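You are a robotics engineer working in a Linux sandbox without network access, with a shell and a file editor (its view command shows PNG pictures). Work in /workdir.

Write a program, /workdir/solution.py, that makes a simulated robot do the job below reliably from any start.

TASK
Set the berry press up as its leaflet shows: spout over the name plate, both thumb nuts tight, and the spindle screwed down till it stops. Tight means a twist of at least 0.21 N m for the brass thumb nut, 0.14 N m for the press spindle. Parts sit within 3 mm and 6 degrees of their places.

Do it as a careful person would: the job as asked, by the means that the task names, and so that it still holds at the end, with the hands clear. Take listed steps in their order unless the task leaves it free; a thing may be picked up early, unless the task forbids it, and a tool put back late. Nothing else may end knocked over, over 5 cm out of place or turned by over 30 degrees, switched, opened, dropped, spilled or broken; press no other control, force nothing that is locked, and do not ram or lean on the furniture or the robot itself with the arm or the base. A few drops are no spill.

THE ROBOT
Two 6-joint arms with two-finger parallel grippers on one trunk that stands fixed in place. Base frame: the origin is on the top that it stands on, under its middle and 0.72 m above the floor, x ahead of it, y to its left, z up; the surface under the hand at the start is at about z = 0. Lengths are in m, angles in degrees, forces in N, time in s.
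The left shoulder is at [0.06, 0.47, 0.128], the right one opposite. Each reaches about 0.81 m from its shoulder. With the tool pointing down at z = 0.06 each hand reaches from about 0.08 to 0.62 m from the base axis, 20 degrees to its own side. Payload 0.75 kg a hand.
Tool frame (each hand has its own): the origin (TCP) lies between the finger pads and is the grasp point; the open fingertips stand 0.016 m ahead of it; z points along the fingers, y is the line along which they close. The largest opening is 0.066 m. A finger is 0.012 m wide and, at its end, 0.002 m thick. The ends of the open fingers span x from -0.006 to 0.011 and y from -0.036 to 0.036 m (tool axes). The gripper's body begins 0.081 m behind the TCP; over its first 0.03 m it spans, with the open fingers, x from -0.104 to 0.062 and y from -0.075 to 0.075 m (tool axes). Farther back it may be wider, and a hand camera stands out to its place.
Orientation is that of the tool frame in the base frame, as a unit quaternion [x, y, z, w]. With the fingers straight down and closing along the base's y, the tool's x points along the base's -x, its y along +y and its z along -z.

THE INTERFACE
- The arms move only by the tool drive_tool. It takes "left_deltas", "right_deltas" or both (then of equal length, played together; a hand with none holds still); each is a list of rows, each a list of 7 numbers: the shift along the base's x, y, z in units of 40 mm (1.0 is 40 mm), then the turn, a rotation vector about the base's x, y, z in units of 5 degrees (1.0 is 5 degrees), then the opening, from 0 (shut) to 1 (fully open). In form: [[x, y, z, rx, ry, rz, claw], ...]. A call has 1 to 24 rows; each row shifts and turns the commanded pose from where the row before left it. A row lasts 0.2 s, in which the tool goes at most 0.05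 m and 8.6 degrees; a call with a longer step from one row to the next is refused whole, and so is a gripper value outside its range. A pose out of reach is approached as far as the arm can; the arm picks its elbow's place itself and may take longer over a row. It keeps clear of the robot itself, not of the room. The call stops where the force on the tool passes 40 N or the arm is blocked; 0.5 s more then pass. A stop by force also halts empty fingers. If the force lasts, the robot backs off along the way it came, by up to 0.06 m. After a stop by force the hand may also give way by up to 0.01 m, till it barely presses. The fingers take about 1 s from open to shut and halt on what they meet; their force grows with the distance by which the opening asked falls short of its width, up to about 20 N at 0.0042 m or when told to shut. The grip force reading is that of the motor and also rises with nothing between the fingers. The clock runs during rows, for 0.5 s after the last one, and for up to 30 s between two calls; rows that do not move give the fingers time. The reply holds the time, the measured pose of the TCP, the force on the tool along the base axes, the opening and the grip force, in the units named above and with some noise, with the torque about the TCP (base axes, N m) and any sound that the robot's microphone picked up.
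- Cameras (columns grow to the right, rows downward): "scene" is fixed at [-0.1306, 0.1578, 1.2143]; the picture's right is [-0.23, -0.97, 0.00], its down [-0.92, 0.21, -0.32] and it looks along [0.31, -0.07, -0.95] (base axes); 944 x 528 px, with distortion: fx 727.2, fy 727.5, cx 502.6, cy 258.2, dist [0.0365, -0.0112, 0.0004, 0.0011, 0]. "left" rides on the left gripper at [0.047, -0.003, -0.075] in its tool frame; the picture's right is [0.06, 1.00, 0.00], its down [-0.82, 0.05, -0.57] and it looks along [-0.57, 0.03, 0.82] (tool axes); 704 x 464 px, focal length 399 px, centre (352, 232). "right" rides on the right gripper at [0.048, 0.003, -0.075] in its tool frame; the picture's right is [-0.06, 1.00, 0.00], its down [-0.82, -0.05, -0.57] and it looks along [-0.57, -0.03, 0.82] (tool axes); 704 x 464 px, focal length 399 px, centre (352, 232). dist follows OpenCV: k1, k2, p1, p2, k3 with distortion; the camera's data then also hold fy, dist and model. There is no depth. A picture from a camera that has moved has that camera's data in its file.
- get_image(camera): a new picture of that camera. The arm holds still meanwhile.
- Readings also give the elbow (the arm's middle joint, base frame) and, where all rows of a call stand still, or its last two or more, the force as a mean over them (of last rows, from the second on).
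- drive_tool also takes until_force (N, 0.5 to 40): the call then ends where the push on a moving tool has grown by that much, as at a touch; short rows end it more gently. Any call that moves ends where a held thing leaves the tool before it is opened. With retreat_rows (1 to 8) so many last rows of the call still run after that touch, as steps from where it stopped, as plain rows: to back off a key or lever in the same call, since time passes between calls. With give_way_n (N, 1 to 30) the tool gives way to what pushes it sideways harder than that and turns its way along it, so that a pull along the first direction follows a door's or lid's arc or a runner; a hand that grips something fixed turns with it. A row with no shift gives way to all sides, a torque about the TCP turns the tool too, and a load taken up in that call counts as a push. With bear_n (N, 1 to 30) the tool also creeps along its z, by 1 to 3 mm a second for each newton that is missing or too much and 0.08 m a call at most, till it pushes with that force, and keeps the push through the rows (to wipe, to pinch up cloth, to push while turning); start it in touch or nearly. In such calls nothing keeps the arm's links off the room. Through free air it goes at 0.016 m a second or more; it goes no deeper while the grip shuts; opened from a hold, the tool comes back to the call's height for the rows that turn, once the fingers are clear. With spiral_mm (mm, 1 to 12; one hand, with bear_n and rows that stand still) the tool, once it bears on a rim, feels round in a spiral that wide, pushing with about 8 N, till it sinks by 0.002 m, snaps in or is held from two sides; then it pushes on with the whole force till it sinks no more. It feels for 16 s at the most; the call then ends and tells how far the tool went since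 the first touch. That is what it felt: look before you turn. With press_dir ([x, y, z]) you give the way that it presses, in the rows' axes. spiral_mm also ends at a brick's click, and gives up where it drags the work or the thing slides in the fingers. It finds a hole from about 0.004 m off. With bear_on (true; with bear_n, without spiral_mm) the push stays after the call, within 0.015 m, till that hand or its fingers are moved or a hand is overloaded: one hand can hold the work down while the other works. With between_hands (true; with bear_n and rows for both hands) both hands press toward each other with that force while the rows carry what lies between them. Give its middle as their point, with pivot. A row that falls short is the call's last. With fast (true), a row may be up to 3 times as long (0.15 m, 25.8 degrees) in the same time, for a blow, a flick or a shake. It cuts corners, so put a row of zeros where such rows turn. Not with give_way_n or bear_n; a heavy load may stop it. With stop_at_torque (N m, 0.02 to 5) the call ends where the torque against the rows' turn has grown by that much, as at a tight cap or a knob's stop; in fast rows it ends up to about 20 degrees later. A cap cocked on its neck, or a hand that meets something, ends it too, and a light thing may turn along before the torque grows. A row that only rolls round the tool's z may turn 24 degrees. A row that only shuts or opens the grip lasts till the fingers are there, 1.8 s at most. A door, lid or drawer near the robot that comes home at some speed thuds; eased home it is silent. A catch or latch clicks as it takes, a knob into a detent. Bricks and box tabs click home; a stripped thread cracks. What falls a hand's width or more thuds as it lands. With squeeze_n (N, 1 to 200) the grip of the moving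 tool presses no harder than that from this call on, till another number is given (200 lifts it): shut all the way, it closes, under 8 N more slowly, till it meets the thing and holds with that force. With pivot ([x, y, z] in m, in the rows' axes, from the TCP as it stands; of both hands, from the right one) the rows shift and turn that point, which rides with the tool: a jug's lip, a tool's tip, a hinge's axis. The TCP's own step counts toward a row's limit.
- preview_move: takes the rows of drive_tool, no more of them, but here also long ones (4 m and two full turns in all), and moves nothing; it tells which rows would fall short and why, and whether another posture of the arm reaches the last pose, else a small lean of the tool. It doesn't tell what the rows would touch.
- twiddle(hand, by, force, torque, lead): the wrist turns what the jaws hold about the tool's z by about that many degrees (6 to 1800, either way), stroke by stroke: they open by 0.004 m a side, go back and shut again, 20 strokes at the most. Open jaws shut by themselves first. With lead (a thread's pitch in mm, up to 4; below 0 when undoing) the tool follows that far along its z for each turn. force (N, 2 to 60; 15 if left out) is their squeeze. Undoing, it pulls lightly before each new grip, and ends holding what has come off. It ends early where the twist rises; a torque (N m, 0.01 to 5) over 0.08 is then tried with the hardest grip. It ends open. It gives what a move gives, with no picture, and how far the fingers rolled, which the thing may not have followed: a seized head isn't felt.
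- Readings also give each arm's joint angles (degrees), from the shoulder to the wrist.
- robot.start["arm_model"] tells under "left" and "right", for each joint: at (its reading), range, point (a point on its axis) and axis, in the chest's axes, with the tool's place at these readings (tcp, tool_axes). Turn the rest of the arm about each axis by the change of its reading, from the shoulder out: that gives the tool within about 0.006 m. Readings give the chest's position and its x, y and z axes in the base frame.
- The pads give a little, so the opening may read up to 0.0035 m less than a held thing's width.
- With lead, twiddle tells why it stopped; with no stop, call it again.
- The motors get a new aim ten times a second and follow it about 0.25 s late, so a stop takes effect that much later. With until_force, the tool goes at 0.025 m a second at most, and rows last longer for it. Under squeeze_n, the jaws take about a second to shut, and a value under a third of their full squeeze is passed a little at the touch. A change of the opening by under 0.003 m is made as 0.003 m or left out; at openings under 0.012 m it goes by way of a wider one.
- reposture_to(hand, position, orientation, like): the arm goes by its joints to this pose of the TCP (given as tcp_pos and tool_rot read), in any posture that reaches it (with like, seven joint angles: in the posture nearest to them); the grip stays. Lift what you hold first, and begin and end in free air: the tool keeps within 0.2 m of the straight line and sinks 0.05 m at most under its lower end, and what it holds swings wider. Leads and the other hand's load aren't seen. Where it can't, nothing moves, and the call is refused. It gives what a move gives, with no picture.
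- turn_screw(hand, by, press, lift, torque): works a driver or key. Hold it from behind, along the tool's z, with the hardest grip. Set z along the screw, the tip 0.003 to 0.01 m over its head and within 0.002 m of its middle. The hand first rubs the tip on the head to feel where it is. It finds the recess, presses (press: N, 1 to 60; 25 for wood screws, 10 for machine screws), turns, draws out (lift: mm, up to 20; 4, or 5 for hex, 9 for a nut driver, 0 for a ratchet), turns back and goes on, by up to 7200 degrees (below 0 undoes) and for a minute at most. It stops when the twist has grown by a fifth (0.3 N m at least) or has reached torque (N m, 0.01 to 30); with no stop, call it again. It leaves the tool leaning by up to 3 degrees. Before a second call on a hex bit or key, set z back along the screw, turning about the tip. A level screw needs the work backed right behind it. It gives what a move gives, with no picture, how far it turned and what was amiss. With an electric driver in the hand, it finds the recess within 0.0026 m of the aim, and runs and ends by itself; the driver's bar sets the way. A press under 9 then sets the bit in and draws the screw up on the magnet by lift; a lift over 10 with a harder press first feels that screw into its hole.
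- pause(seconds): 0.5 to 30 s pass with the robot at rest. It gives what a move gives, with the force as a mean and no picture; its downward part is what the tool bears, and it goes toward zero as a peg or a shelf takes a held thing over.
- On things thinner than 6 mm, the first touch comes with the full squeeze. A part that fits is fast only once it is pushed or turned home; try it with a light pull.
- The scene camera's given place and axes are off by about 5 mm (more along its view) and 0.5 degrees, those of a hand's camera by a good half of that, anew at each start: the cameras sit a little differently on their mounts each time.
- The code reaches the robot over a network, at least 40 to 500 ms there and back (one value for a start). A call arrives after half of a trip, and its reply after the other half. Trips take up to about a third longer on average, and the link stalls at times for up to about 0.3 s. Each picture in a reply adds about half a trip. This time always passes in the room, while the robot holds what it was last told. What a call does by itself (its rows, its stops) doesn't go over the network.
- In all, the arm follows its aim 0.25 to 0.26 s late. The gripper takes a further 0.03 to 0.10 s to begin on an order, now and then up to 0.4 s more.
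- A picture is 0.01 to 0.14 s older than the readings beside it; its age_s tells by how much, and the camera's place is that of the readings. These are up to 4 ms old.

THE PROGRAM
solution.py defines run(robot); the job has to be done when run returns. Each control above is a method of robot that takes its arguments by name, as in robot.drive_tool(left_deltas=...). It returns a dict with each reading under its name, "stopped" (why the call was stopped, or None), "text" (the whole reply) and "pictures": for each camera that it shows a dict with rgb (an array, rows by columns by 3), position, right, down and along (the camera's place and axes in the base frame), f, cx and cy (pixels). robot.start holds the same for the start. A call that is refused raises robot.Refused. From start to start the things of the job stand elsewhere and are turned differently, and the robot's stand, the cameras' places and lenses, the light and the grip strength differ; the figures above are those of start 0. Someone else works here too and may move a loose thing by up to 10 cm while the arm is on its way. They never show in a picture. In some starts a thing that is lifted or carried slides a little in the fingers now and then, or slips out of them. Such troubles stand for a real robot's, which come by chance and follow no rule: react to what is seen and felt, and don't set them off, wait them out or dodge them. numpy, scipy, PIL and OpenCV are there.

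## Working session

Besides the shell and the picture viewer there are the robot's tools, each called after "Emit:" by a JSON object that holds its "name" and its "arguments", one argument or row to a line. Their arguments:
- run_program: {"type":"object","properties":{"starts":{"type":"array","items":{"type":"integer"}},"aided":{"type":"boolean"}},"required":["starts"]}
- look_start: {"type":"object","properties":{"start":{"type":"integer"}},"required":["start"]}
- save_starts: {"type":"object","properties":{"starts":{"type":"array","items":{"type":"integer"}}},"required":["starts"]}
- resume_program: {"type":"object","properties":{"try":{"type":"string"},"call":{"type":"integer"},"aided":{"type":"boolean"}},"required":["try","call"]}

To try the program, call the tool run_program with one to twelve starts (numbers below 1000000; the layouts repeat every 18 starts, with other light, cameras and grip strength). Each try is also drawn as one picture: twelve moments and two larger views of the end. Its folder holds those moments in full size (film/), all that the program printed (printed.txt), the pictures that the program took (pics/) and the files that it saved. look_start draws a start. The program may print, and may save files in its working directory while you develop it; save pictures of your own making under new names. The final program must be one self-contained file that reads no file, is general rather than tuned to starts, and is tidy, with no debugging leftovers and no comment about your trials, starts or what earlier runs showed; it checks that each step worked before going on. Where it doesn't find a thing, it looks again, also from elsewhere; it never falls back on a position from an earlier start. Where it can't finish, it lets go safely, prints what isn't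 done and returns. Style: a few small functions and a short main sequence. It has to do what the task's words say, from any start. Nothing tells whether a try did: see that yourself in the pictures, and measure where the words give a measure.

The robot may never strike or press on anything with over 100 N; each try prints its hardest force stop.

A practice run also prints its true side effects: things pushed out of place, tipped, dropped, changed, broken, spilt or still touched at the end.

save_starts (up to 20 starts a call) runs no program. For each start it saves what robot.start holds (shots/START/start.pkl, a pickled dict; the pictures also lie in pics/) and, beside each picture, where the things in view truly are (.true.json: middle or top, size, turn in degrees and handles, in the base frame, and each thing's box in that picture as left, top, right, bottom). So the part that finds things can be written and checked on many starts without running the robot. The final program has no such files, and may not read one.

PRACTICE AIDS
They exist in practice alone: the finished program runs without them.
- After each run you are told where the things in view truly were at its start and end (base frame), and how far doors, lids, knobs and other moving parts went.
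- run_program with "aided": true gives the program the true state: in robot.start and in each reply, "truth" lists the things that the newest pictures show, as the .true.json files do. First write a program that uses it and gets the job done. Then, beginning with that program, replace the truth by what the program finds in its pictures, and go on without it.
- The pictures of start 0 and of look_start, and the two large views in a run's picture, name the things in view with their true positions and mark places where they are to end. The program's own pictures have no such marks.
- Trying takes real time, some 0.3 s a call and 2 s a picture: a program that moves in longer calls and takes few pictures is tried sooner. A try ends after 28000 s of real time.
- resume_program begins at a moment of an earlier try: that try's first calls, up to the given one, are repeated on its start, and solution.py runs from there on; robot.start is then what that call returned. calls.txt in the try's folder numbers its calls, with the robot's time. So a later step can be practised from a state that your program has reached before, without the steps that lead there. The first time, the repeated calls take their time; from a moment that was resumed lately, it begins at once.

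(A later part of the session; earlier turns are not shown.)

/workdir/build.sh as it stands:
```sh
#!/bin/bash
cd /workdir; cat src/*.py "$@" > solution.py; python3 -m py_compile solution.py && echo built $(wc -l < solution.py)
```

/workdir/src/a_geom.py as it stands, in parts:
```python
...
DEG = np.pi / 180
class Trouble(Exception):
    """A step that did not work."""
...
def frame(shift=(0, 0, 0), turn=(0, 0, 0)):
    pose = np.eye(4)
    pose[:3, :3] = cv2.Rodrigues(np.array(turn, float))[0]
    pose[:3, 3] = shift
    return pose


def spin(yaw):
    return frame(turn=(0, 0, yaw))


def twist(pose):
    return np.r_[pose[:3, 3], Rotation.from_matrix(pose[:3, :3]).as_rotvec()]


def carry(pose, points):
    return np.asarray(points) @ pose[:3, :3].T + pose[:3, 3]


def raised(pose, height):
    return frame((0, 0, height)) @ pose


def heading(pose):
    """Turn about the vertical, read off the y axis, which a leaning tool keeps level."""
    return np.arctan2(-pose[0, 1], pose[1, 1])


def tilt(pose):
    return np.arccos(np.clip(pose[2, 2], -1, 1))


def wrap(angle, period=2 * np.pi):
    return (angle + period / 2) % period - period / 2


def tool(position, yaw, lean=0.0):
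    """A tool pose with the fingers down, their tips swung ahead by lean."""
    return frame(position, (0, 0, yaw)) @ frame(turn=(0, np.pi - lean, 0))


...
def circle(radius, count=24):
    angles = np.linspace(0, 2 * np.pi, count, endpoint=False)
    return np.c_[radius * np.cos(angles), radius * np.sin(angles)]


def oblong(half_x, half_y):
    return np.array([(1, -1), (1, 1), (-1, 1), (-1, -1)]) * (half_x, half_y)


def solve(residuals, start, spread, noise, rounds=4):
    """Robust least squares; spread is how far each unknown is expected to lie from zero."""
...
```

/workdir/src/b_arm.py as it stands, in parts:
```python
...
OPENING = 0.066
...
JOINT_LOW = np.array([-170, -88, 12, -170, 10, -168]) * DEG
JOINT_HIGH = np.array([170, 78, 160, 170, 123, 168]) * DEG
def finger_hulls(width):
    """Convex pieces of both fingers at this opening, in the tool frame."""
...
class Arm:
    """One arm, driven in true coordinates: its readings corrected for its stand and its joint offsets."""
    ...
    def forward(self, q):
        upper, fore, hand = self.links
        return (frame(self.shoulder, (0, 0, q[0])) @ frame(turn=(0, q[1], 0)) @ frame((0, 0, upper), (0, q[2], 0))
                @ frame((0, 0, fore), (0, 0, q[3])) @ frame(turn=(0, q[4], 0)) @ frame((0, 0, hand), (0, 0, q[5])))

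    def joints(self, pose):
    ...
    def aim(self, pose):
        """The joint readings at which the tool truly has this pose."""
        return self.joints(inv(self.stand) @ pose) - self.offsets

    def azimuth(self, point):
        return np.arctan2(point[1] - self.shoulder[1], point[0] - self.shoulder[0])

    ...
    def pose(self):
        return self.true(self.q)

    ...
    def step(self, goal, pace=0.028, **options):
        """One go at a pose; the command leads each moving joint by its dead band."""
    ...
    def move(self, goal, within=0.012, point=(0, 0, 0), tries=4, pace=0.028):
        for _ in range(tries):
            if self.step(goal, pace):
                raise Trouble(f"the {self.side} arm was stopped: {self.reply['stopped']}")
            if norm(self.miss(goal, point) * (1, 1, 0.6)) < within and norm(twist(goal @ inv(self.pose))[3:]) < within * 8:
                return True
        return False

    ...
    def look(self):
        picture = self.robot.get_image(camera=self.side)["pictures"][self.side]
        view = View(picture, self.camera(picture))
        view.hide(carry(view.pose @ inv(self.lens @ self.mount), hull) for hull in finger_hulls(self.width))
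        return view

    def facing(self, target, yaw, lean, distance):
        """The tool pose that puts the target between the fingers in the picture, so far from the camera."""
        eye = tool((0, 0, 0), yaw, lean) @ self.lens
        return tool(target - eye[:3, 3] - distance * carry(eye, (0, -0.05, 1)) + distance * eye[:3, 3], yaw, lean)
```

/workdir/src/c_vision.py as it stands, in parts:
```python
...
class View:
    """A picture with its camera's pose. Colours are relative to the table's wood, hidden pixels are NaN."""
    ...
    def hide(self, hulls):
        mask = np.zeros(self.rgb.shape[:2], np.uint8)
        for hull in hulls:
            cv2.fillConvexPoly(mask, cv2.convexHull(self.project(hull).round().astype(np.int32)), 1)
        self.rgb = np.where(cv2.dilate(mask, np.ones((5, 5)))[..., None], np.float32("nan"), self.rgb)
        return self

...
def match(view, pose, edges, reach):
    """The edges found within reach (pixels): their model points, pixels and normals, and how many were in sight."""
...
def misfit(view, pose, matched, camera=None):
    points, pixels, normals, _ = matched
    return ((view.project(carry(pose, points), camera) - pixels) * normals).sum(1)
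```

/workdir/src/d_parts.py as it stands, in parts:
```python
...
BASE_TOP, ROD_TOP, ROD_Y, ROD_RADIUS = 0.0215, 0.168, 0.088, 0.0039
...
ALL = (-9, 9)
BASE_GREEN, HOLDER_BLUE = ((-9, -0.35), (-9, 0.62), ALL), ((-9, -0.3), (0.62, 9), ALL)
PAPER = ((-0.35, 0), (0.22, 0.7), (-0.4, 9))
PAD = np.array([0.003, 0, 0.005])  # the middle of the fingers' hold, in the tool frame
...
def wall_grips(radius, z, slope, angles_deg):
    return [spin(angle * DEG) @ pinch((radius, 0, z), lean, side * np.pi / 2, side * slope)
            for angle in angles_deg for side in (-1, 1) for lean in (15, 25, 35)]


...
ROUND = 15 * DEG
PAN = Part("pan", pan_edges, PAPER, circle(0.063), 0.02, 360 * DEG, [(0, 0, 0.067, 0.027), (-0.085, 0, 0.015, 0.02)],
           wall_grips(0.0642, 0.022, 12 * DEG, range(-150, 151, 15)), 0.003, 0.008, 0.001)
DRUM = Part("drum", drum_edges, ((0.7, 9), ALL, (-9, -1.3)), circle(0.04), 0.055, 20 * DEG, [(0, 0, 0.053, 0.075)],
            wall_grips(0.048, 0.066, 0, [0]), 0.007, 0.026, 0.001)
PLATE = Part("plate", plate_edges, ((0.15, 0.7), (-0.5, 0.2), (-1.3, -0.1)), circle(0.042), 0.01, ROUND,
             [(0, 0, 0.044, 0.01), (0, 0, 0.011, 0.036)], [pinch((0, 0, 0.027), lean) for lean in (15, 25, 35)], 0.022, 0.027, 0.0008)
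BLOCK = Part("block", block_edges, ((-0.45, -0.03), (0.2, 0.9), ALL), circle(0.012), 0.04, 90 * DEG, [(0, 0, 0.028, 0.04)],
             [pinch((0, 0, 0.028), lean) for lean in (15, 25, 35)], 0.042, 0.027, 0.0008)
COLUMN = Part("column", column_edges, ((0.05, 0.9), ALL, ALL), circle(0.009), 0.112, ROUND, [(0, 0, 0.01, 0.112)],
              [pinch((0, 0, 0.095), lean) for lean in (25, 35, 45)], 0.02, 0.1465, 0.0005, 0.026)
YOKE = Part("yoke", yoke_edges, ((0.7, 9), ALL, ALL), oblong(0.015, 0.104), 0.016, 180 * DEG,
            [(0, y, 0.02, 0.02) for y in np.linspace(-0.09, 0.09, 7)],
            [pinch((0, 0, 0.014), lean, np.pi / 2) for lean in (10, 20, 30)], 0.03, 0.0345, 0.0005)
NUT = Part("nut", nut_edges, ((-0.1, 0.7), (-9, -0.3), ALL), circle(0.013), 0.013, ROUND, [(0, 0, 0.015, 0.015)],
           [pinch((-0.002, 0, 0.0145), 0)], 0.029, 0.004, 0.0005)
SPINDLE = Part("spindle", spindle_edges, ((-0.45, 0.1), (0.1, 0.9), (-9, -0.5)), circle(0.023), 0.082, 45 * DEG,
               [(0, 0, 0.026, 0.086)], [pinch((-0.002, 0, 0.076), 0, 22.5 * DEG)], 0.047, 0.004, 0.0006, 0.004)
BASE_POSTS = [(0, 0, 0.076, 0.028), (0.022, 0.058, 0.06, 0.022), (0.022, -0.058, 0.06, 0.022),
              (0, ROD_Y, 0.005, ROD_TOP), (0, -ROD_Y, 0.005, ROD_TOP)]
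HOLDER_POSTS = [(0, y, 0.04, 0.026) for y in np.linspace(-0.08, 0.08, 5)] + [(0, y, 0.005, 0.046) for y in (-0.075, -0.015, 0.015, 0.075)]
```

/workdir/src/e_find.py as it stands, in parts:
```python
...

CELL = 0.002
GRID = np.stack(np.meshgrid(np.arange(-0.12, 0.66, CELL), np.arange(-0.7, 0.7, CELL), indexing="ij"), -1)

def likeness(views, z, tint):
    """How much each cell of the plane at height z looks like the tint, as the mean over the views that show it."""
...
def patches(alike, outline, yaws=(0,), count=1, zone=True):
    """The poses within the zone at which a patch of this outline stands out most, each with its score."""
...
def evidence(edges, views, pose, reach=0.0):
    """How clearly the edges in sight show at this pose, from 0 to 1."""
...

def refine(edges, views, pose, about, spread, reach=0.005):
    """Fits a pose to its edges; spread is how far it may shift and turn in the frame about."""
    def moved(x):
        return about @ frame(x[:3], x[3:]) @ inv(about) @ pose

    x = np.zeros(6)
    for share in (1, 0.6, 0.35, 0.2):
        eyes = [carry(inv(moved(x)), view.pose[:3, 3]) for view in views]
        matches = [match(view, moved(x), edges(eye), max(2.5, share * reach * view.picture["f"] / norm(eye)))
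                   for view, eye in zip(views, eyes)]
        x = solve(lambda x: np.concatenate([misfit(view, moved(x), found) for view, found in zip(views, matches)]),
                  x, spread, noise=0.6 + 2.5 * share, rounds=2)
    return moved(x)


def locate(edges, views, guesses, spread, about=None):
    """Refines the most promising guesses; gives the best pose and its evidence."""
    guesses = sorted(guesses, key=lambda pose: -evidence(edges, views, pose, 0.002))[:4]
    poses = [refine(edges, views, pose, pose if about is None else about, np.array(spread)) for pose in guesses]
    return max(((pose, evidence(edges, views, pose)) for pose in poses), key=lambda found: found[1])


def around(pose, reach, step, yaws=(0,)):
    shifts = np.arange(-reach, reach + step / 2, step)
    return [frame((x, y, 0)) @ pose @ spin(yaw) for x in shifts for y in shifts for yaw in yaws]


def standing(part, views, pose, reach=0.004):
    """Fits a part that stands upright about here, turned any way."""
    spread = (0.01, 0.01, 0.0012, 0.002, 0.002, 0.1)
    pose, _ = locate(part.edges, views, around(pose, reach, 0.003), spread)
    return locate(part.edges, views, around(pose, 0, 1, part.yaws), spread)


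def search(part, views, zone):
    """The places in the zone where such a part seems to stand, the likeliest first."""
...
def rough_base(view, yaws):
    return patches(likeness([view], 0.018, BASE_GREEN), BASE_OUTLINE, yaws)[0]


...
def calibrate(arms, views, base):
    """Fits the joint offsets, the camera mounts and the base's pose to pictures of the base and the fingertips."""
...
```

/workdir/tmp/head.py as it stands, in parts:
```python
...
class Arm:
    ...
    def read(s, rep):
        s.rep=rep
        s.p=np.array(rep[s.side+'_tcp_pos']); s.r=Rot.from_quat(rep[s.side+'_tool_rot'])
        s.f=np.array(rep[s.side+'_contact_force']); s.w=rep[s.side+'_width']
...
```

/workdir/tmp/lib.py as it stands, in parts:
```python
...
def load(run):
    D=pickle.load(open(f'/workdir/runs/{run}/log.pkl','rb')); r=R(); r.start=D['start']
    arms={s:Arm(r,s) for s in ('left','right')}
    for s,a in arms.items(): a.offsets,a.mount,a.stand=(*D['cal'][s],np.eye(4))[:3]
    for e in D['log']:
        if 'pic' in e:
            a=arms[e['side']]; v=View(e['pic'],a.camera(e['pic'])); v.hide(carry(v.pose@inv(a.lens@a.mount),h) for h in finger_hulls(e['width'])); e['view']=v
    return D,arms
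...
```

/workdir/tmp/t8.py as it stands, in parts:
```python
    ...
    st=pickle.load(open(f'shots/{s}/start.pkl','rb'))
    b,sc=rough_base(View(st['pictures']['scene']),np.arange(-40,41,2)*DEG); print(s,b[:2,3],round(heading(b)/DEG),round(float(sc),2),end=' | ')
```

View /workdir/tmp/m.png

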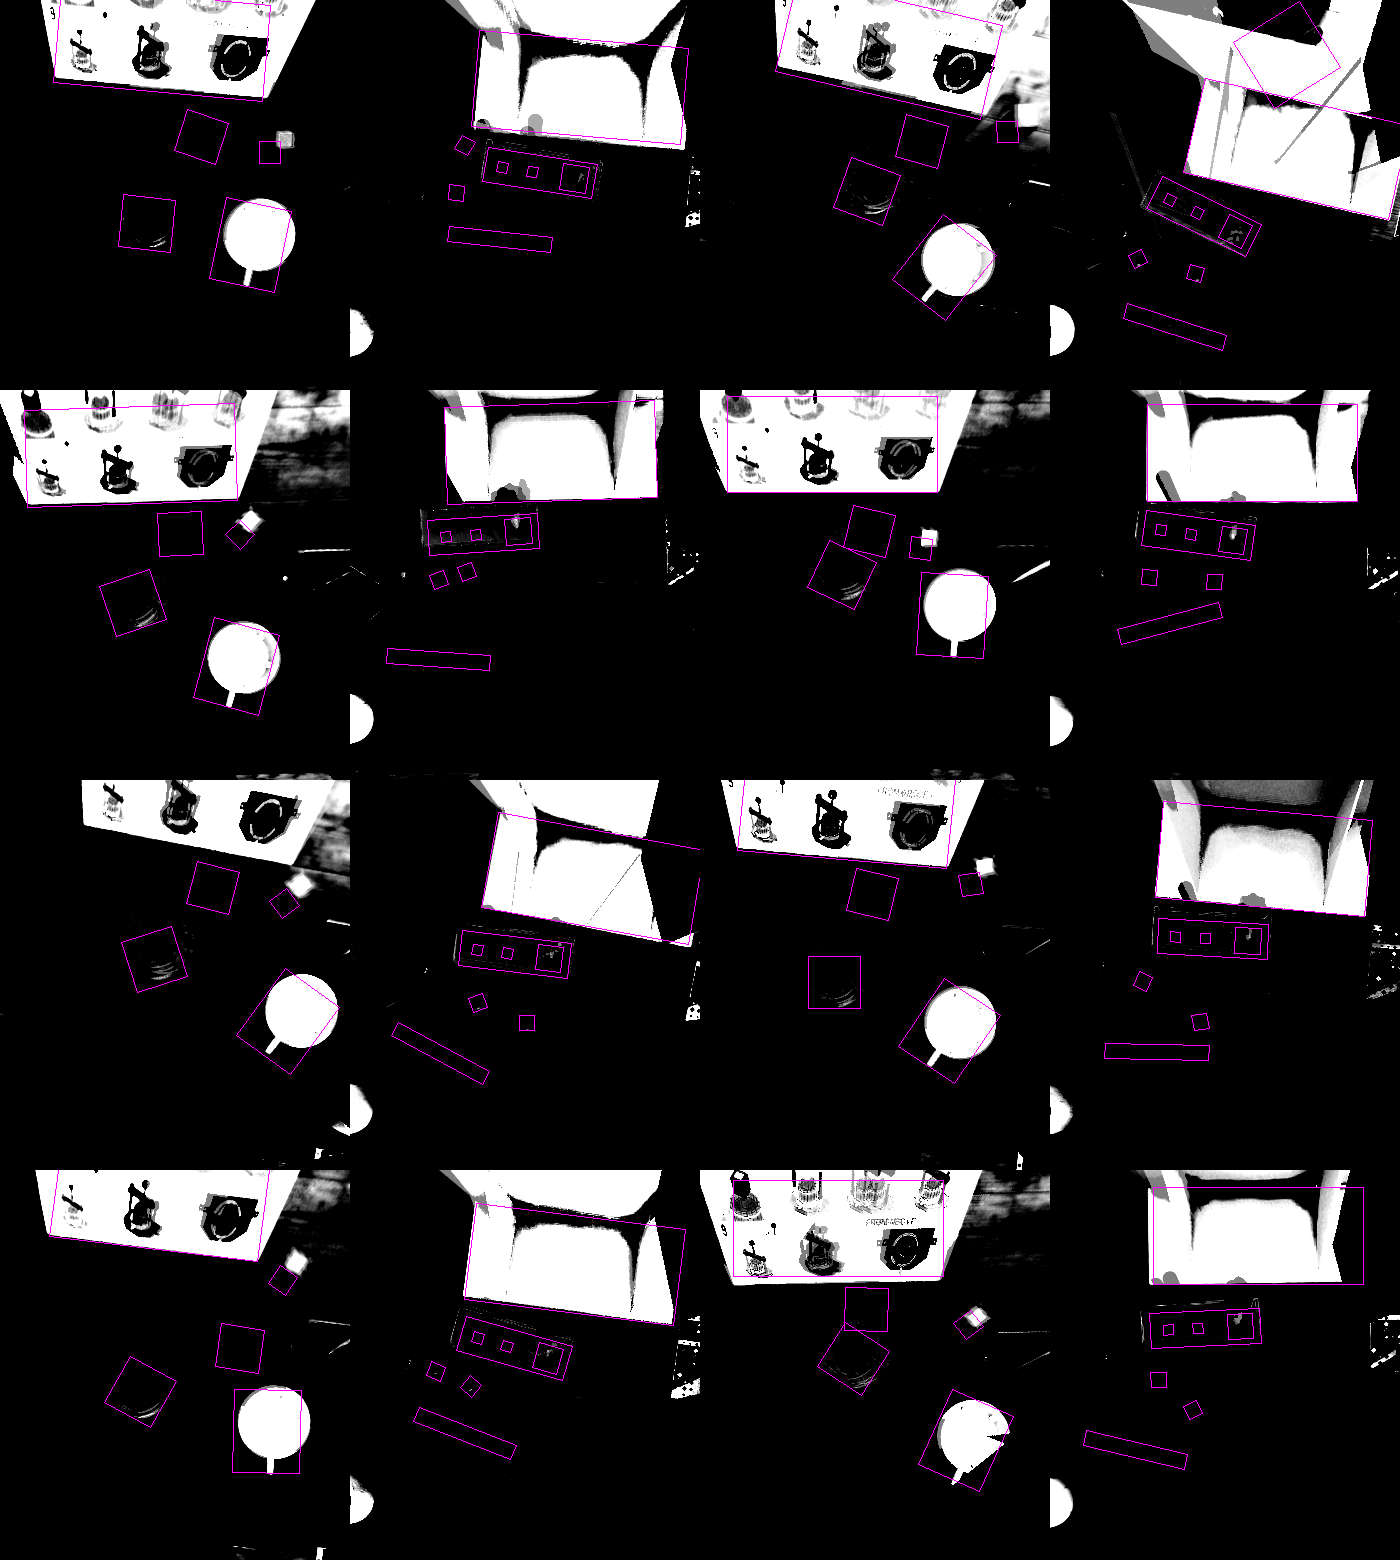

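```bash
cd /workdir && python3 - <<'E'
import re
p='src/d_parts.py'; s=open(p).read()
s=s.replace("((-9, -0.35), (-9, 0.62), ALL), ((-9, -0.3), (0.62, 9), ALL)","((-9, -0.35), (-9, 0.48), ALL), ((-9, -0.24), (0.42, 9), (-1.2, 0))")
s=s.replace("for angle in angles_deg for side in (-1, 1) for lean in (15, 25, 35)]","for lean in (15, 25, 5, 35) for angle in angles_deg for side in (-1, 1)]")
s=s.replace("for lean in (15, 25, 35)], 0.022","for lean in (15, 25, 5, 35)], 0.022").replace("for lean in (15, 25, 35)], 0.042","for lean in (15, 25, 5, 35)], 0.042")
open(p,'w').write(s)
p='src/e_find.py'; s=open(p).read()
old=s[s.index("def refine("):s.index("def locate(")]
new='''def refine(edges, views, pose, about, spread, reach=0.005, base=None):
    """Fits a pose to its edges; spread is how far it may shift and turn in the frame about.

    Given the base's pose, the cameras are corrected too, so that the part is measured against the base.
    """
    def unpack(x):
        cameras = [view.pose @ frame(c[:3], c[3:]) for view, c in zip(views, np.resize(x[6:], (len(views), 6)))]
        things = [(edges, about @ frame(x[:3], x[3:6]) @ inv(about) @ pose)] + [(base_edges, base)] * (base is not None)
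        return [(view, camera, *thing) for thing in things for view, camera in zip(views, cameras)]

    def residuals(x):
        return np.concatenate([misfit(view, at, found, camera) for (view, camera, _, at), found in zip(unpack(x), matches)])

    spread = np.r_[spread, np.tile(CAMERA_SPREAD, len(views) * (base is not None))]
    x = np.zeros(len(spread))
    for share in (1, 0.6, 0.35, 0.2):
        matches = []
        for view, camera, model, at in unpack(x):
            eye = carry(inv(at), camera[:3, 3])
            matches.append(match(view, view.pose @ inv(camera) @ at, model(eye), max(2.5, share * reach * view.picture["f"] / norm(eye))))
        x = solve(residuals, x, spread, noise=0.6 + 2.5 * share, rounds=2)
    for view, camera, _, at in unpack(x)[:len(views)]:
        view.pose = camera
    return at


'''
s=s.replace(old,new).replace("CELL = 0.002\n","CAMERA_SPREAD = [0.001] * 3 + [0.25 * DEG] * 3\nCELL = 0.002\n")
open(p,'w').write(s)
E
cat > src/f_plan.py <<'E'
# ---------------------------------------------------------------- planning
# Obstacles are posts: upright cylinders given as x, y, radius, top.

TRAVEL = 0.215  # an empty hand at this height passes over the press
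CARRY = ROD_TOP + 0.017  # so does a part with its foot at this height
MAST = (0, 0, 0.04, 1.2)


def posts_at(pose, posts):
    posts = np.array(posts, float)
    return np.c_[carry(pose, posts[:, :3] * (1, 1, 0))[:, :2], posts[:, 2], posts[:, 3] + pose[2, 3]]


def leaflet_posts(views):
    """Posts that rise steeply from the border of each large white area."""
    white = cv2.morphologyEx(np.uint8(likeness(views, 0, PAPER) > 0.5), cv2.MORPH_OPEN, np.ones((7, 7)))
    sheets = np.zeros_like(white)
    for contour in cv2.findContours(white, cv2.RETR_EXTERNAL, cv2.CHAIN_APPROX_SIMPLE)[0]:
        if cv2.contourArea(contour) * CELL ** 2 > 0.025:
            cv2.fillConvexPoly(sheets, cv2.convexHull(contour), 1)
    depth = cv2.distanceTransform(sheets, cv2.DIST_L2, 5)[::8, ::8] * CELL
    near = (depth > 0) & (depth < 0.08)
    return np.c_[GRID[::8, ::8][near], np.full(near.sum(), 0.005), np.minimum(4.5 * depth[near], 0.27)]


def hand_balls(width):
    """Balls that cover the hand, as x, y, z, radius in the tool frame."""
    finger = np.array([(0.003, 0.001, 0.012, 0.005), (0.002, 0.002, 0, 0.007), (0.001, 0.004, -0.016, 0.011),
                       (0, 0.008, -0.036, 0.017), (0, 0.018, -0.062, 0.026)]) + (0, width / 2, 0, 0)
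    side = np.r_[finger, [(0, 0.055, -0.098, 0.026)]]
    body = [(0.047, 0, -0.088, 0.03), (-0.05, 0, -0.115, 0.032), (-0.08, 0, -0.115, 0.028),
            (0, 0, -0.11, 0.035), (0, 0, -0.155, 0.04), (0, 0, -0.2, 0.045)]
    return np.r_[side, side * (1, -1, 1, 1), body]


def gaps(balls, posts):
    """How far each ball is from the nearest post."""
    aside = norm(balls[:, None, :2] - posts[:, :2], axis=-1) - posts[:, 2]
    above = balls[:, 2:3] - posts[:, 3]
    return np.where((aside > 0) & (above > 0), np.hypot(aside, above), np.maximum(aside, above)).min(1) - balls[:, 3]


def strain(arm, pose):
    """Grows steeply as the pose nears the limits of the arm's joints."""
    q = arm.joints(inv(arm.stand) @ pose)
    room = np.minimum(q - arm.offsets - JOINT_LOW, JOINT_HIGH - q + arm.offsets)
    return np.exp(-np.maximum(room, -0.3) / (4 * DEG)).sum() + 1e3 * norm(arm.stand @ arm.forward(q) - pose)


def risk(arm, pose, width, posts):
    """Grows steeply as hand or forearm near a post."""
    balls = hand_balls(width)
    q = arm.aim(pose)
    elbow, wrist = carry(frame(arm.shoulder, (0, 0, q[0])) @ frame(turn=(0, q[1], 0)), (0, 0, arm.links[0])), carry(pose, (0, 0, -0.2))
    forearm = np.c_[np.linspace(wrist, elbow, 7)[1:], np.full(6, 0.035)]
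    return np.exp(-np.maximum(gaps(np.r_[np.c_[carry(pose, balls[:, :3]), balls[:, 3]], forearm], posts), -0.03) / 0.006).sum()


def best_turn(arm, part, pose, grip, width, posts):
    """Among the turns that leave the part looking the same, the one best to reach: its cost and the part's pose."""
    options = []
    for yaw in np.arange(0, 2 * np.pi - 1e-6, part.period):
        hand = pose @ spin(yaw) @ grip
        cost = strain(arm, hand) + strain(arm, raised(hand, max(CARRY - pose[2, 3], 0.01)))
        cost += 0.03 * wrap(heading(hand) - arm.azimuth(hand[:3, 3])) ** 2
        options.append((cost + (risk(arm, hand, width, posts) if cost < 20 else 1e3), pose @ spin(yaw)))
    return min(options, key=lambda option: option[0])


def plan(arm, part, pose, seat, posts):
    """The grip that suits both places best, with the part's pose and its seat turned to go with it."""
    options = []
    for rank, grip in enumerate(part.grips):
        (picking, at), (placing, home) = (best_turn(arm, part, p, grip, part.width + 0.016, posts) for p in (pose, seat))
        options.append((picking + placing + 0.1 * rank / len(part.grips), grip, at, home))
    return min(options, key=lambda option: option[0])


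E
cat > tmp/t9.py <<'E'
exec(open('/workdir/tmp/lib.py').read())
import glob,json
P={'pan':PAN,'drum':DRUM,'plate':PLATE,'block':BLOCK,'column':COLUMN,'yoke':YOKE,'nut':NUT,'spindle':SPINDLE}
Z={'pan':.0215,'drum':.0245,'plate':.0725,'block':.082,'column':.0215,'yoke':.134,'nut':.15,'spindle':.122}
def mingap(arm,pose,w,posts):
    b=hand_balls(w); g=gaps(np.c_[carry(pose,b[:,:3]),b[:,3]],posts); g[[0,1,6,7]]=9; return f'{g.min()*1e3:3.0f}@{g.argmin()}'
for run in sorted(glob.glob('runs/00[78]*')):
    D,arms=load(run[5:]); base=D['base']; print(run)
    leaf={s:leaflet_posts([e['view'] for e in D['log'] if e['tag']=='survey' and e['side']==s]) for s in arms}
    L=[]
    for n in P:
        for t in D['things']:
            if t['name'].split()[-1]==n and t['centre'][0]<.47:
                p=frame((*t['centre'][:2],P[n].rest),(0,0,(t['yaw']+90)*DEG))
                if n=='pan': p=p@frame((.0157,0,0))
                L.append((P[n],p))
    t=[t for t in D['things'] if 'holder' in t['name']][0]
    fixed=np.vstack([[MAST],posts_at(base,BASE_POSTS),posts_at(frame((*t['centre'][:2],0),(0,0,(t['yaw']+90)*DEG)),HOLDER_POSTS),*leaf.values()])
    k=0
    for i,(part,p) in enumerate(L):
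        arm=arms['left' if i<4 else 'right']; y=0
        if part in(COLUMN,NUT): y=ROD_Y*(1,-1)[k%2]; k+=1
        seat=base@frame((0,y,Z[part.name]))
        posts=np.vstack([fixed]+[posts_at(q,o.posts) for j,(o,q) in enumerate(L) if j!=i])
        t0=time.time(); c,g,at,home=plan(arm,part,p,seat,posts)
        w=part.width+.016; az=lambda h:wrap(heading(h)-arm.azimuth(h[:3,3]))/DEG
        print(f"  {part.name:8s} cost {c:7.2f} tilt {180-tilt(g)/DEG:3.0f} at {np.arctan2(g[1,3],g[0,3])/DEG:4.0f} pick yaw {az(at@g):4.0f} gap {mingap(arm,at@g,w,posts)} strain {strain(arm,at@g):.2f} | place yaw {az(home@g):4.0f} gap {mingap(arm,home@g,w,posts)} strain {strain(arm,raised(home@g,CARRY-home[2,3])):.2f} {time.time()-t0:.1f}s")
        L[i]=(part,home)
E
./build.sh && python3 tmp/t9.py 2>&1 | grep -v Warn | head -48
```

```text
built 722
runs/007_start0
  pan      cost    1.37 tilt  28 at -149 pick yaw    6 gap 109@14 strain 0.01 | place yaw   11 gap  22@8 strain 0.00 0.2s
  drum     cost    0.05 tilt  15 at    2 pick yaw   22 gap 163@8 strain 0.01 | place yaw   -1 gap  37@5 strain 0.00 0.2s
  plate    cost   15.75 tilt  35 at  180 pick yaw  -35 gap  60@4 strain 0.00 | place yaw   64 gap   7@2 strain 0.00 0.1s
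  block    cost    2.89 tilt  35 at  180 pick yaw  -44 gap  49@5 strain 0.00 | place yaw   64 gap  18@2 strain 0.00 0.0s
  column   cost    1.67 tilt  45 at  180 pick yaw  -71 gap  33@8 strain 0.00 | place yaw  -46 gap  10@8 strain 0.00 0.1s
  column   cost    1.57 tilt  45 at  180 pick yaw  -31 gap  50@8 strain 0.00 | place yaw   36 gap  10@8 strain 0.00 0.1s
  yoke     cost    0.26 tilt  10 at   90 pick yaw   29 gap  57@10 strain 0.01 | place yaw   17 gap  36@2 strain 0.00 0.0s
  nut      cost 1075.63 tilt   0 at    0 pick yaw    6 gap  23@5 strain 0.00 | place yaw -151 gap  17@2 strain 44.94 0.0s
  nut      cost    2.84 tilt   0 at    0 pick yaw   52 gap  18@10 strain 0.00 | place yaw   -9 gap  17@8 strain 0.00 0.0s
  spindle  cost    0.11 tilt   0 at   56 pick yaw   53 gap  32@10 strain 0.00 | place yaw   -6 gap  56@8 strain 0.06 0.0s
runs/007_start15
  pan      cost    1.42 tilt  37 at  -15 pick yaw  -73 gap  36@14 strain 0.00 | place yaw  -47 gap  20@2 strain 0.00 0.2s
  drum     cost    0.05 tilt  15 at    2 pick yaw    7 gap 116@2 strain 0.00 | place yaw   18 gap  34@14 strain 0.00 0.2s
  plate    cost   16.22 tilt  35 at  180 pick yaw   34 gap  74@8 strain 0.01 | place yaw   48 gap   6@17 strain 0.00 0.2s
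  block    cost    5.85 tilt  25 at    0 pick yaw   50 gap   3@14 strain 0.00 | place yaw   63 gap  18@4 strain 0.00 0.0s
  column   cost    1.77 tilt  45 at  180 pick yaw  -90 gap  26@8 strain 0.00 | place yaw   63 gap  10@2 strain 0.01 0.1s
  column   cost    1.58 tilt  45 at  180 pick yaw  -26 gap  47@8 strain 0.01 | place yaw  -26 gap  10@2 strain 0.00 0.1s
  yoke     cost    0.25 tilt  10 at   90 pick yaw  -32 gap  62@10 strain 0.01 | place yaw    3 gap  36@2 strain 0.00 0.0s
  nut      cost 1033.78 tilt   0 at    0 pick yaw -140 gap  -1@12 strain 0.00 | place yaw -147 gap  17@2 strain 29.42 0.0s
  nut      cost    2.61 tilt   0 at    0 pick yaw   16 gap  37@12 strain 0.01 | place yaw  -11 gap  17@2 strain 0.00 0.0s
  spindle  cost    0.04 tilt   0 at   56 pick yaw    5 gap  50@11 strain 0.00 | place yaw  -19 gap  56@8 strain 0.02 0.0s
runs/008_start12
  pan      cost    1.36 tilt  37 at -150 pick yaw   15 gap 134@14 strain 0.03 | place yaw   16 gap  20@8 strain 0.00 0.2s
  drum     cost    0.05 tilt  15 at    2 pick yaw   15 gap 127@8 strain 0.01 | place yaw    4 gap  37@5 strain 0.00 0.2s
  plate    cost   15.76 tilt  35 at  180 pick yaw   41 gap  39@10 strain 0.00 | place yaw   69 gap   7@2 strain 0.00 0.1s
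  block    cost    3.05 tilt  35 at  180 pick yaw   84 gap  13@17 strain 0.00 | place yaw   69 gap  18@2 strain 0.00 0.0s
  column   cost    1.67 tilt  45 at  180 pick yaw  -68 gap  32@8 strain 0.00 | place yaw  -40 gap  10@8 strain 0.01 0.1s
  column   cost    1.57 tilt  45 at  180 pick yaw  -31 gap  50@8 strain 0.00 | place yaw   28 gap  10@2 strain 0.00 0.1s
  yoke     cost    0.24 tilt  10 at   90 pick yaw    8 gap  97@10 strain 0.00 | place yaw   23 gap  36@2 strain 0.00 0.0s
  nut      cost 1140.14 tilt   0 at    0 pick yaw  -57 gap  18@2 strain 0.00 | place yaw -160 gap  17@2 strain 76.84 0.0s
  nut      cost    2.70 tilt   0 at    0 pick yaw  -80 gap  24@5 strain 0.00 | place yaw   -2 gap  17@2 strain 0.00 0.0s
  spindle  cost 1036.30 tilt   0 at   56 pick yaw   49 gap  18@10 strain 0.00 | place yaw  136 gap  54@2 strain 35.99 0.0s
runs/008_start14
  pan      cost    1.35 tilt  37 at -135 pick yaw   21 gap  73@2 strain 0.00 | place yaw   28 gap  20@8 strain 0.00 0.2s
  drum     cost    0.04 tilt  15 at    2 pick yaw   10 gap  85@2 strain 0.00 | place yaw    2 gap  37@5 strain 0.00 0.2s
  plate    cost   15.75 tilt  35 at  180 pick yaw  -40 gap  50@5 strain 0.00 | place yaw   66 gap   7@2 strain 0.00 0.1s
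  block    cost    2.89 tilt  35 at  180 pick yaw   31 gap  78@11 strain 0.01 | place yaw   66 gap  18@2 strain 0.00 0.0s
  column   cost    1.70 tilt  45 at  180 pick yaw  -76 gap  32@8 strain 0.00 | place yaw  -41 gap  10@2 strain 0.02 0.1s
  column   cost    1.57 tilt  45 at  180 pick yaw  -24 gap  48@8 strain 0.01 | place yaw  -34 gap  10@2 strain 0.00 0.1s
  yoke     cost    0.26 tilt  10 at   90 pick yaw   45 gap  52@8 strain 0.00 | place yaw   22 gap  36@2 strain 0.00 0.0s
  nut      cost 1147.38 tilt   0 at    0 pick yaw  -22 gap  28@5 strain 0.00 | place yaw -161 gap  17@8 strain 80.43 0.0s
  nut      cost    2.70 tilt   0 at    0 pick yaw  -19 gap  20@10 strain 0.00 | place yaw   -3 gap  17@2 strain 0.00 0.0s
  spindle  cost 1037.95 tilt   0 at   56 pick yaw   40 gap  35@11 strain 0.00 | place yaw  135 gap  54@2 strain 37.71 0.0s
runs/008_start2
  pan      cost    1.40 tilt  37 at -120 pick yaw   14 gap  53@11 strain 0.01 | place yaw   32 gap  19@14 strain 0.00 0.2s
  drum     cost    0.04 tilt  15 at    2 pick yaw   -4 gap 152@2 strain 0.00 | place yaw   -9 gap  37@5 strain 0.01 0.2s
  plate    cost   15.74 tilt  35 at  180 pick yaw  -33 gap  54@4 strain 0.00 | place yaw   56 gap   7@2 strain 0.00 0.1s
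```

```bash
cd /workdir && python3 - <<'E'
p='src/d_parts.py'; s=open(p).read()
s=s.replace("20 * DEG, [(0, 0, 0.053, 0.075)],\n            wall_grips","20 * DEG,\n            [(x, y, 0.007, 0.075) for x, y in circle(0.048)], wall_grips")
open(p,'w').write(s)
p='src/f_plan.py'; s=open(p).read()
s=s.replace("0.1 * rank / len(part.grips)","0.6 * rank / len(part.grips)")
open(p,'w').write(s)
E
cat > src/g_task.py <<'E'
# ---------------------------------------------------------------- the work

UPRIGHT = (0.006, 0.006, 0.003, 0.5 * DEG, 0.5 * DEG, 5 * DEG)  # how far a standing part may be from where it was seen
IN_HAND = (0.004, 0.0015, 0.004, 2.5 * DEG, 6 * DEG, 2.5 * DEG)  # the same for a held part, about the pads
SURVEYS = [(0.15, (-5, 30, 65, 100)), (0.25, (-15, 15, 45, 75))]  # reach of the hand and its swings in degrees


class Bench:
    """The arms, the press base, the parts set on it and the parts still loose."""

    def __init__(self, robot):
        self.robot = robot
        self.left, self.right = self.arms = Arm(robot, "left"), Arm(robot, "right")
        self.loose = {self.left: [PAN, DRUM, PLATE, BLOCK], self.right: [COLUMN, COLUMN, YOKE, NUT, NUT, SPINDLE]}
        self.base, self.placed = None, []

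    def other(self, arm):
        return self.right if arm is self.left else self.left

    def posts(self):
        return np.vstack([MAST, posts_at(self.base, BASE_POSTS)] + [posts_at(pose, part.posts) for part, pose in self.placed])


def perch(arm, swing_deg=0, reach=0.15):
    swing = arm.inward * swing_deg * DEG
    return tool((*arm.shoulder[:2] + reach * np.array([np.cos(swing), np.sin(swing)]), 0.33), swing, -5 * DEG)


def travel(arm, goal, floor=TRAVEL):
    """Up to the floor, across and down."""
    if arm.pose[2, 3] < floor - 0.02:
        arm.move(raised(arm.pose, floor - arm.pose[2, 3]))
    if goal[2, 3] < floor - 0.005:
        arm.move(raised(goal, floor - goal[2, 3]))
    arm.move(goal)


def look_from(arm, pose):
    travel(arm, pose)
    return arm.look()


def find_base(bench):
    """Finds the base in the scene picture, then calibrates both arms on it."""
    for arm in bench.arms:
        travel(arm, perch(arm))
    base, score = rough_base(View(bench.robot.get_image(camera="scene")["pictures"]["scene"]), np.arange(-40, 41, 2) * DEG)
    views = []
    for arm in bench.arms:
        views.append((arm, look_from(arm, perch(arm, 65))))
        for yaw, lean, distance in ((45, 20, 0.36), (30, 0, 0.3), (67, 0, 0.26), (150, 0, 0.28), (120, 0, 0.3), (90, 20, 0.36), (75, 35, 0.38)):
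            pose = arm.facing(base[:3, 3] + (0, -0.03 * arm.inward, 0.06), arm.inward * yaw * DEG, lean * DEG, distance)
            views.append((arm, look_from(arm, raised(pose, max(0.225 - pose[2, 3], 0)))))
        travel(arm, perch(arm, 65))
    bench.base, share = calibrate(bench.arms, views, base)
    if share < 0.5:
        raise Trouble("the press base was not found")


def survey(bench, arm, reach, swings):
    """The loose parts on this arm's side, each with its pose, and the other obstacles there."""
    swings = sorted(swings, reverse=arm.inward * arm.q[0] > 45 * DEG)
    views = [look_from(arm, perch(arm, swing, reach)) for swing in swings]
    distance = norm(GRID - arm.shoulder[:2], axis=-1)
    table = (distance > 0.11) & (distance < 0.62) & (abs(GRID[..., 1]) < 0.62) & (norm(GRID - bench.base[:2, 3], axis=-1) > 0.11)
    posts, found, zones = [leaflet_posts(views)], [], {}
    if arm is bench.right:
        holder, _ = patches(likeness(views, 0.026, HOLDER_BLUE), oblong(0.035, 0.11), np.arange(0, 180, 4) * DEG, 1, table)[0]
        posts.append(posts_at(holder, HOLDER_POSTS))
        zones[COLUMN] = zones[SPINDLE] = (abs((GRID - holder[:2, 3]) @ holder[:2, :2]) < (0.015, 0.1)).all(-1)
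    for part in dict.fromkeys(bench.loose[arm]):
        seen = search(part, views, zones.get(part, table))[:bench.loose[arm].count(part)]
        found += [(part, pose) for pose, _, clear in seen if clear > 0.5]
    return found, np.vstack(posts)


def look_closely(arm, part, pose, posts):
    """The pose of a standing part, seen from above it."""
    target = carry(pose, (0, 0, 0.8 * part.face_z))
    eye = arm.facing(target, arm.azimuth(target), 0, 0.2)
    while eye[2, 3] < TRAVEL and risk(arm, eye, OPENING, posts) > 0.05:
        eye = raised(eye, 0.02)
    pose, clear = standing(part, [look_from(arm, eye)], pose, 0.006)
    if clear < 0.55:
        raise Trouble(f"the {part.name} is not where it was seen")
    return pose


def pick(bench, arm, part, seat, attempt):
    """Finds and grips a part; gives its pose in the tool frame and its seat, turned to suit the grip."""
    found, posts = survey(bench, arm, *SURVEYS[attempt % 2])
    wanted = [pose for kind, pose in found if kind is part]
    if not wanted:
        raise Trouble(f"the {part.name} was not found")
    posts = np.vstack([posts, bench.posts()] + [posts_at(pose, kind.posts) for kind, pose in found if pose is not wanted[0]])
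    pose = look_closely(arm, part, wanted[0], posts)
    _, grip, pose, seat = plan(arm, part, pose, seat, posts)
    travel(arm, raised(pose @ grip, 0.04), max(arm.pose[2, 3], (pose @ grip)[2, 3] + 0.05))
    seen, clear = locate(part.edges, [arm.look()], around(pose, 0.003, 0.003), UPRIGHT)
    if clear < 0.5:
        raise Trouble(f"the {part.name} is not under the hand")
    pose = frame(seen[:3, 3], (0, 0, heading(pose if part.period == ROUND else seen)))
    arm.grip(part.width + 0.018)
    arm.move(raised(pose @ grip, 0.024), 0.002)
    arm.move(pose @ grip, 0.0012)
    held = inv(arm.pose) @ pose
    arm.grip(0)
    if not part.width - 0.005 < arm.width < part.width + 0.003:
        raise Trouble(f"the {part.name} is not between the fingers")
    return frame((0, inv(grip)[1, 3] - held[1, 3], 0)) @ held, seat


def watch(bench, arm, target):
    """Two pictures of a point on the press, taken by the idle hand."""
    idle = bench.other(arm)
    stations = [idle.facing(target, idle.inward * yaw * DEG, 25 * DEG, 0.28) for yaw in (40, 105)]
    views = [look_from(idle, station) for station in sorted(stations, key=lambda station: norm(station - idle.pose))]
    return [view.hide(carry(arm.pose, hull) for hull in finger_hulls(arm.width)) for view in views]


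def measure(bench, arm, part, held):
    """The held part's pose in the tool frame, as both hands' cameras see it against the base."""
    views = watch(bench, arm, carry(arm.pose, held[:3, 3])) + [arm.look()]
    pads = arm.pose @ frame(PAD)
    guesses = [pads @ frame((x, 0, z), (0, sag, 0)) @ frame(-PAD) @ held
               for x, z, sag in itertools.product((0, -0.004, 0.004), (0, -0.004, 0.004), np.array([0, -6, 6]) * DEG)]
    pose, clear = locate(part.edges, views, guesses, IN_HAND, pads)
    pose = refine(part.edges, views, pose, pads, IN_HAND, 0.003, bench.base)
    return inv(arm.pose) @ pose, evidence(part.edges, views, pose)


E
cat > dev/dev.py <<'E'

# ------------------------------------------------ dev harness
import pickle, sys, time
np.set_printoptions(precision=1, suppress=True, linewidth=200)
LOG = []
OUT = open('dev.txt', 'w')
class Spy:
    def __init__(self, robot, n=0):
        self.robot, self.start, self.n, self.clock, self.truth = robot, robot.start, n, 0, None
    def __getattr__(self, name):
        f = getattr(self.robot, name)
        def call(**kw):
            self.n += 1
            r = f(**kw); self.clock = r.get('clock', self.clock)
            if 'truth' in r: self.truth = r['truth']
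            if r.get('stopped'): say('STOP', name, r['stopped'])
            if 'heard' in r['text'] or 'sound' in r['text']: say('SOUND', [l for l in r['text'].splitlines() if 'heard' in l or 'sound' in l])
            return r
        return call
SPY = [None]
def say(*a):
    print(f'[{SPY[0].n} {SPY[0].clock:.0f}s]', *a, file=OUT, flush=True)
def mm(pose):
    t = twist(pose); return np.r_[t[:3] * 1e3, t[3:] / DEG]
def spy_on(name, show):
    f = globals()[name]
    def g(*a, **k):
        r = f(*a, **k); show(r, *a, **k); return r
    globals()[name] = g
def keep(tag, part, views, pose, **kw):
    LOG.append(dict(tag=tag, n=SPY[0].n, part=part, pose=pose, views=[(v.picture, v.pose.copy(), np.packbits(np.isnan(v.rgb[..., 0]))) for v in views], **kw))
NAMES = {p.edges: p.name for p in (PAN, DRUM, PLATE, BLOCK, COLUMN, YOKE, NUT, SPINDLE)}
PARTS = {p.name: p for p in (PAN, DRUM, PLATE, BLOCK, COLUMN, YOKE, NUT, SPINDLE)}
def _refine(r, edges, views, pose, about, spread, reach=0.005, base=None):
    if base is not None: keep('gauge', NAMES.get(edges), views, r, base=base, about=about)
spy_on('refine', _refine)
def _locate(r, edges, views, guesses, spread, about=None):
    if spread is UPRIGHT: keep('pre', NAMES[edges], views, r[0]); say('pre-grasp', mm(inv(guesses[len(guesses)//2]) @ r[0]), round(r[1], 2))
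spy_on('locate', _locate)
spy_on('calibrate', lambda r, *a: say('calib', mm(r[0]), round(r[1], 2)))
spy_on('survey', lambda r, *a: say('survey', [(p.name, (q[:2, 3] * 1e3).round().tolist()) for p, q in r[0]]))
spy_on('plan', lambda r, arm, part, *a: say('plan', part.name, round(r[0], 2), 'tilt', round(180 - tilt(r[1]) / DEG), 'yaws', round(heading(r[2] @ r[1]) / DEG), round(heading(r[3] @ r[1]) / DEG)))
spy_on('measure', lambda r, bench, arm, part, held: say('measure', part.name, 'moved', mm(frame(-PAD) @ r[0] @ inv(held) @ frame(PAD)), 'at', mm(inv(bench.base) @ arm.pose @ r[0]), round(r[1], 2)))
def checkpoint(bench, **extra):
    state = dict(base=bench.base, placed=[(p.name, q) for p, q in bench.placed], loose=[[p.name for p in bench.loose[a]] for a in bench.arms],
                 arms=[{k: v for k, v in a.__dict__.items() if k != 'robot'} for a in bench.arms], n=SPY[0].n, extra=extra)
    pickle.dump(state, open(f'state{SPY[0].n}.pkl', 'wb')); say('CHECKPOINT')
def begin(robot, path=None):
    if path is None:
        SPY[0] = Spy(robot); return Bench(SPY[0]), {}
    state = pickle.load(open(path, 'rb')); SPY[0] = Spy(robot, state['n'])
    bench = Bench.__new__(Bench); bench.robot = SPY[0]
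    bench.left, bench.right = bench.arms = Arm.__new__(Arm), Arm.__new__(Arm)
    for a, d in zip(bench.arms, state['arms']): a.__dict__.update(d); a.robot = SPY[0]
    bench.base = state['base']; bench.placed = [(PARTS[n], q) for n, q in state['placed']]
    bench.loose = {a: [PARTS[n] for n in l] for a, l in zip(bench.arms, state['loose'])}
    return bench, state['extra']
def finish():
    pickle.dump(LOG, open('log.pkl', 'wb'))
E
cat > dev/e1.py <<'E'
def run(robot):
    bench, _ = begin(robot)
    try:
        find_base(bench); checkpoint(bench)
        arm, part = bench.left, PAN
        held, seat = pick(bench, arm, part, bench.base @ frame((0, 0, BASE_TOP)), 0)
        say('width', arm.width, mm(held))
        travel(arm, raised(seat, CARRY - seat[2, 3]) @ inv(held), CARRY + inv(held)[2, 3])
        held, clear = measure(bench, arm, part, held)
        arm.move(raised(seat, part.entry + 0.02) @ inv(held), 0.002, held[:3, 3])
        held, clear = measure(bench, arm, part, held)
        for k in range(6):
            goal = raised(seat, part.entry + 0.005) @ inv(held)
            arm.step(goal); say('settle', mm(inv(seat) @ arm.pose @ held))
        held, clear = measure(bench, arm, part, held)
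        checkpoint(bench, held=held, seat=seat)
    finally:
        finish()
E
./build.sh dev/dev.py dev/e1.py
```

```text
built 930
```

Emit:
{"name": "run_program", "arguments": {
  "starts": [0]
}}

```text
start 0: the program crashed; ended at 95 s after 57 calls; force stops 0; side effects: bp pan is still touched; picture: runs/009_start0/film.png
truly, at the start (base frame, m): juice pan middle [0.17, 0.199, 0.013], turned -102.0 degrees; slatted press drum middle [0.213, 0.406, 0.038], turned -96.0 degrees; pressing plate middle [0.386, 0.297, 0.018], turned -108.0 degrees; pressure block middle [0.355, 0.16, 0.02], turned -90.0 degrees; red yoke middle [0.181, -0.3, 0.012], turned -96.0 degrees; oak column middle [0.325, -0.305, 0.082], turned -99.0 degrees; oak column middle [0.316, -0.365, 0.082], turned -99.0 degrees; press spindle middle [0.303, -0.449, 0.047], turned -99.0 degrees; brass thumb nut middle [0.274, -0.213, 0.008], turned -94.0 degrees; brass thumb nut middle [0.369, -0.23, 0.008], turned -120.0 degrees; carousel leaflet middle [0.485, -0.46, 0.133], turned 85.0 degrees; spindle holder middle [0.314, -0.38, 0.023], turned -99.0 degrees; press leaflet middle [0.572, 0.376, 0.133], turned -95.0 degrees
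truly, at the end (base frame, m): juice pan middle [0.167, 0.198, 0.013], turned -102.0 degrees; slatted press drum middle [0.213, 0.406, 0.038], turned -96.0 degrees; pressing plate middle [0.386, 0.297, 0.018], turned -108.0 degrees; pressure block middle [0.355, 0.16, 0.02], turned -90.0 degrees; red yoke middle [0.181, -0.3, 0.012], turned -96.0 degrees; oak column middle [0.325, -0.305, 0.082], turned -99.0 degrees; oak column middle [0.316, -0.365, 0.082], turned -99.0 degrees; press spindle middle [0.303, -0.449, 0.047], turned -99.0 degrees; brass thumb nut middle [0.274, -0.213, 0.008], turned -94.0 degrees; brass thumb nut middle [0.369, -0.23, 0.008], turned -120.0 degrees; spindle holder middle [0.314, -0.38, 0.023], turned -99.0 degrees
Traceback (most recent call last):
  File "solution.py", line 918, in run
    held, seat = pick(bench, arm, part, bench.base @ frame((0, 0, BASE_TOP)), 0)
                 ~~~~^^^^^^^^^^^^^^^^^^^^^^^^^^^^^^^^^^^^^^^^^^^^^^^^^^^^^^^^^^^
  File "solution.py", line 831, in pick
    raise Trouble(f"the {part.name} is not between the fingers")
<run_path>.Trouble: the pan is not between the fingers
```

```bash
cd /workdir/runs/009_start0 && cat dev.txt && tail -8 calls.txt | cut -c1-400 && ls pics | tail -3
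```

```text
[37 59s] calib [245.5 -21.7   0.    0.    0.   -5.6] 0.63
[37 59s] CHECKPOINT
[45 74s] survey [('pan', [183.0, 196.0]), ('drum', [216.0, 403.0]), ('plate', [389.0, 291.0]), ('block', [353.0, 157.0])]
[48 84s] plan pan 1.41 tilt 19 yaws -72 -66
[51 88s] pre-grasp [-1.1  0.4 -0.6 -0.4  0.2 -0. ] 0.79
50 87.5 s drive_tool
51 87.6 s get_image
52 89.5 s drive_tool
53 90.5 s drive_tool
54 91.6 s drive_tool
55 92.5 s drive_tool
56 93.5 s drive_tool
57 95.1 s drive_tool
060_left.png
064_left.json
064_left.png
```

View /workdir/runs/009_start0/film.png

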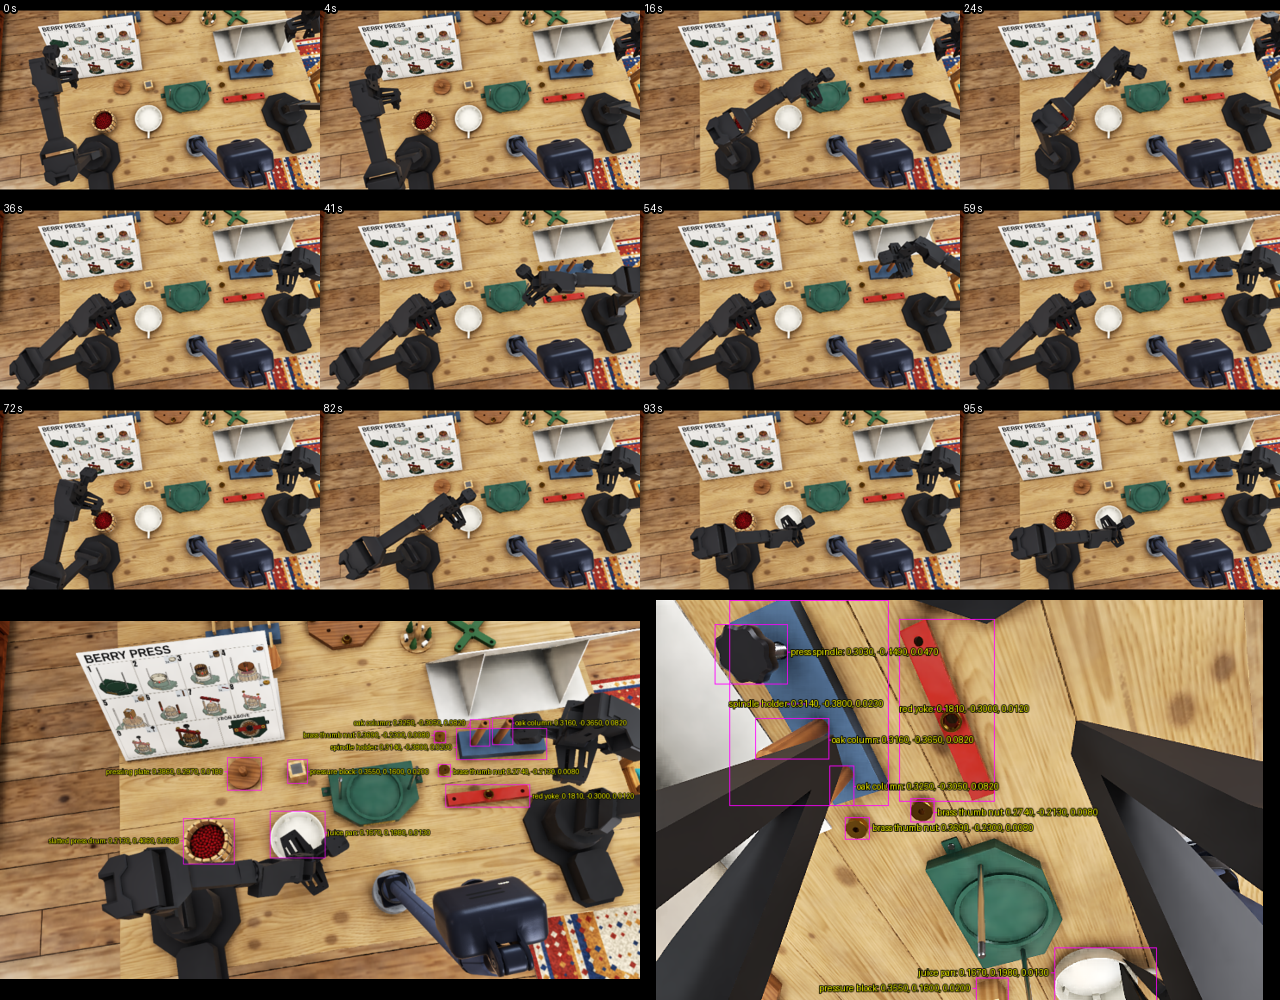

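```bash
cd /workdir && cat > dev/e2.py <<'E'
def run(robot):
    print(robot.start['text'], list(robot.start))
    r = robot.get_image(camera='left')
    r = robot.drive_tool(left_deltas=[[0,0,0,0,0,0,0]]*4); print(r['left_width'], r['left_gripper_force'])
E
./build.sh dev/e2.py
```

```text
built 857
```

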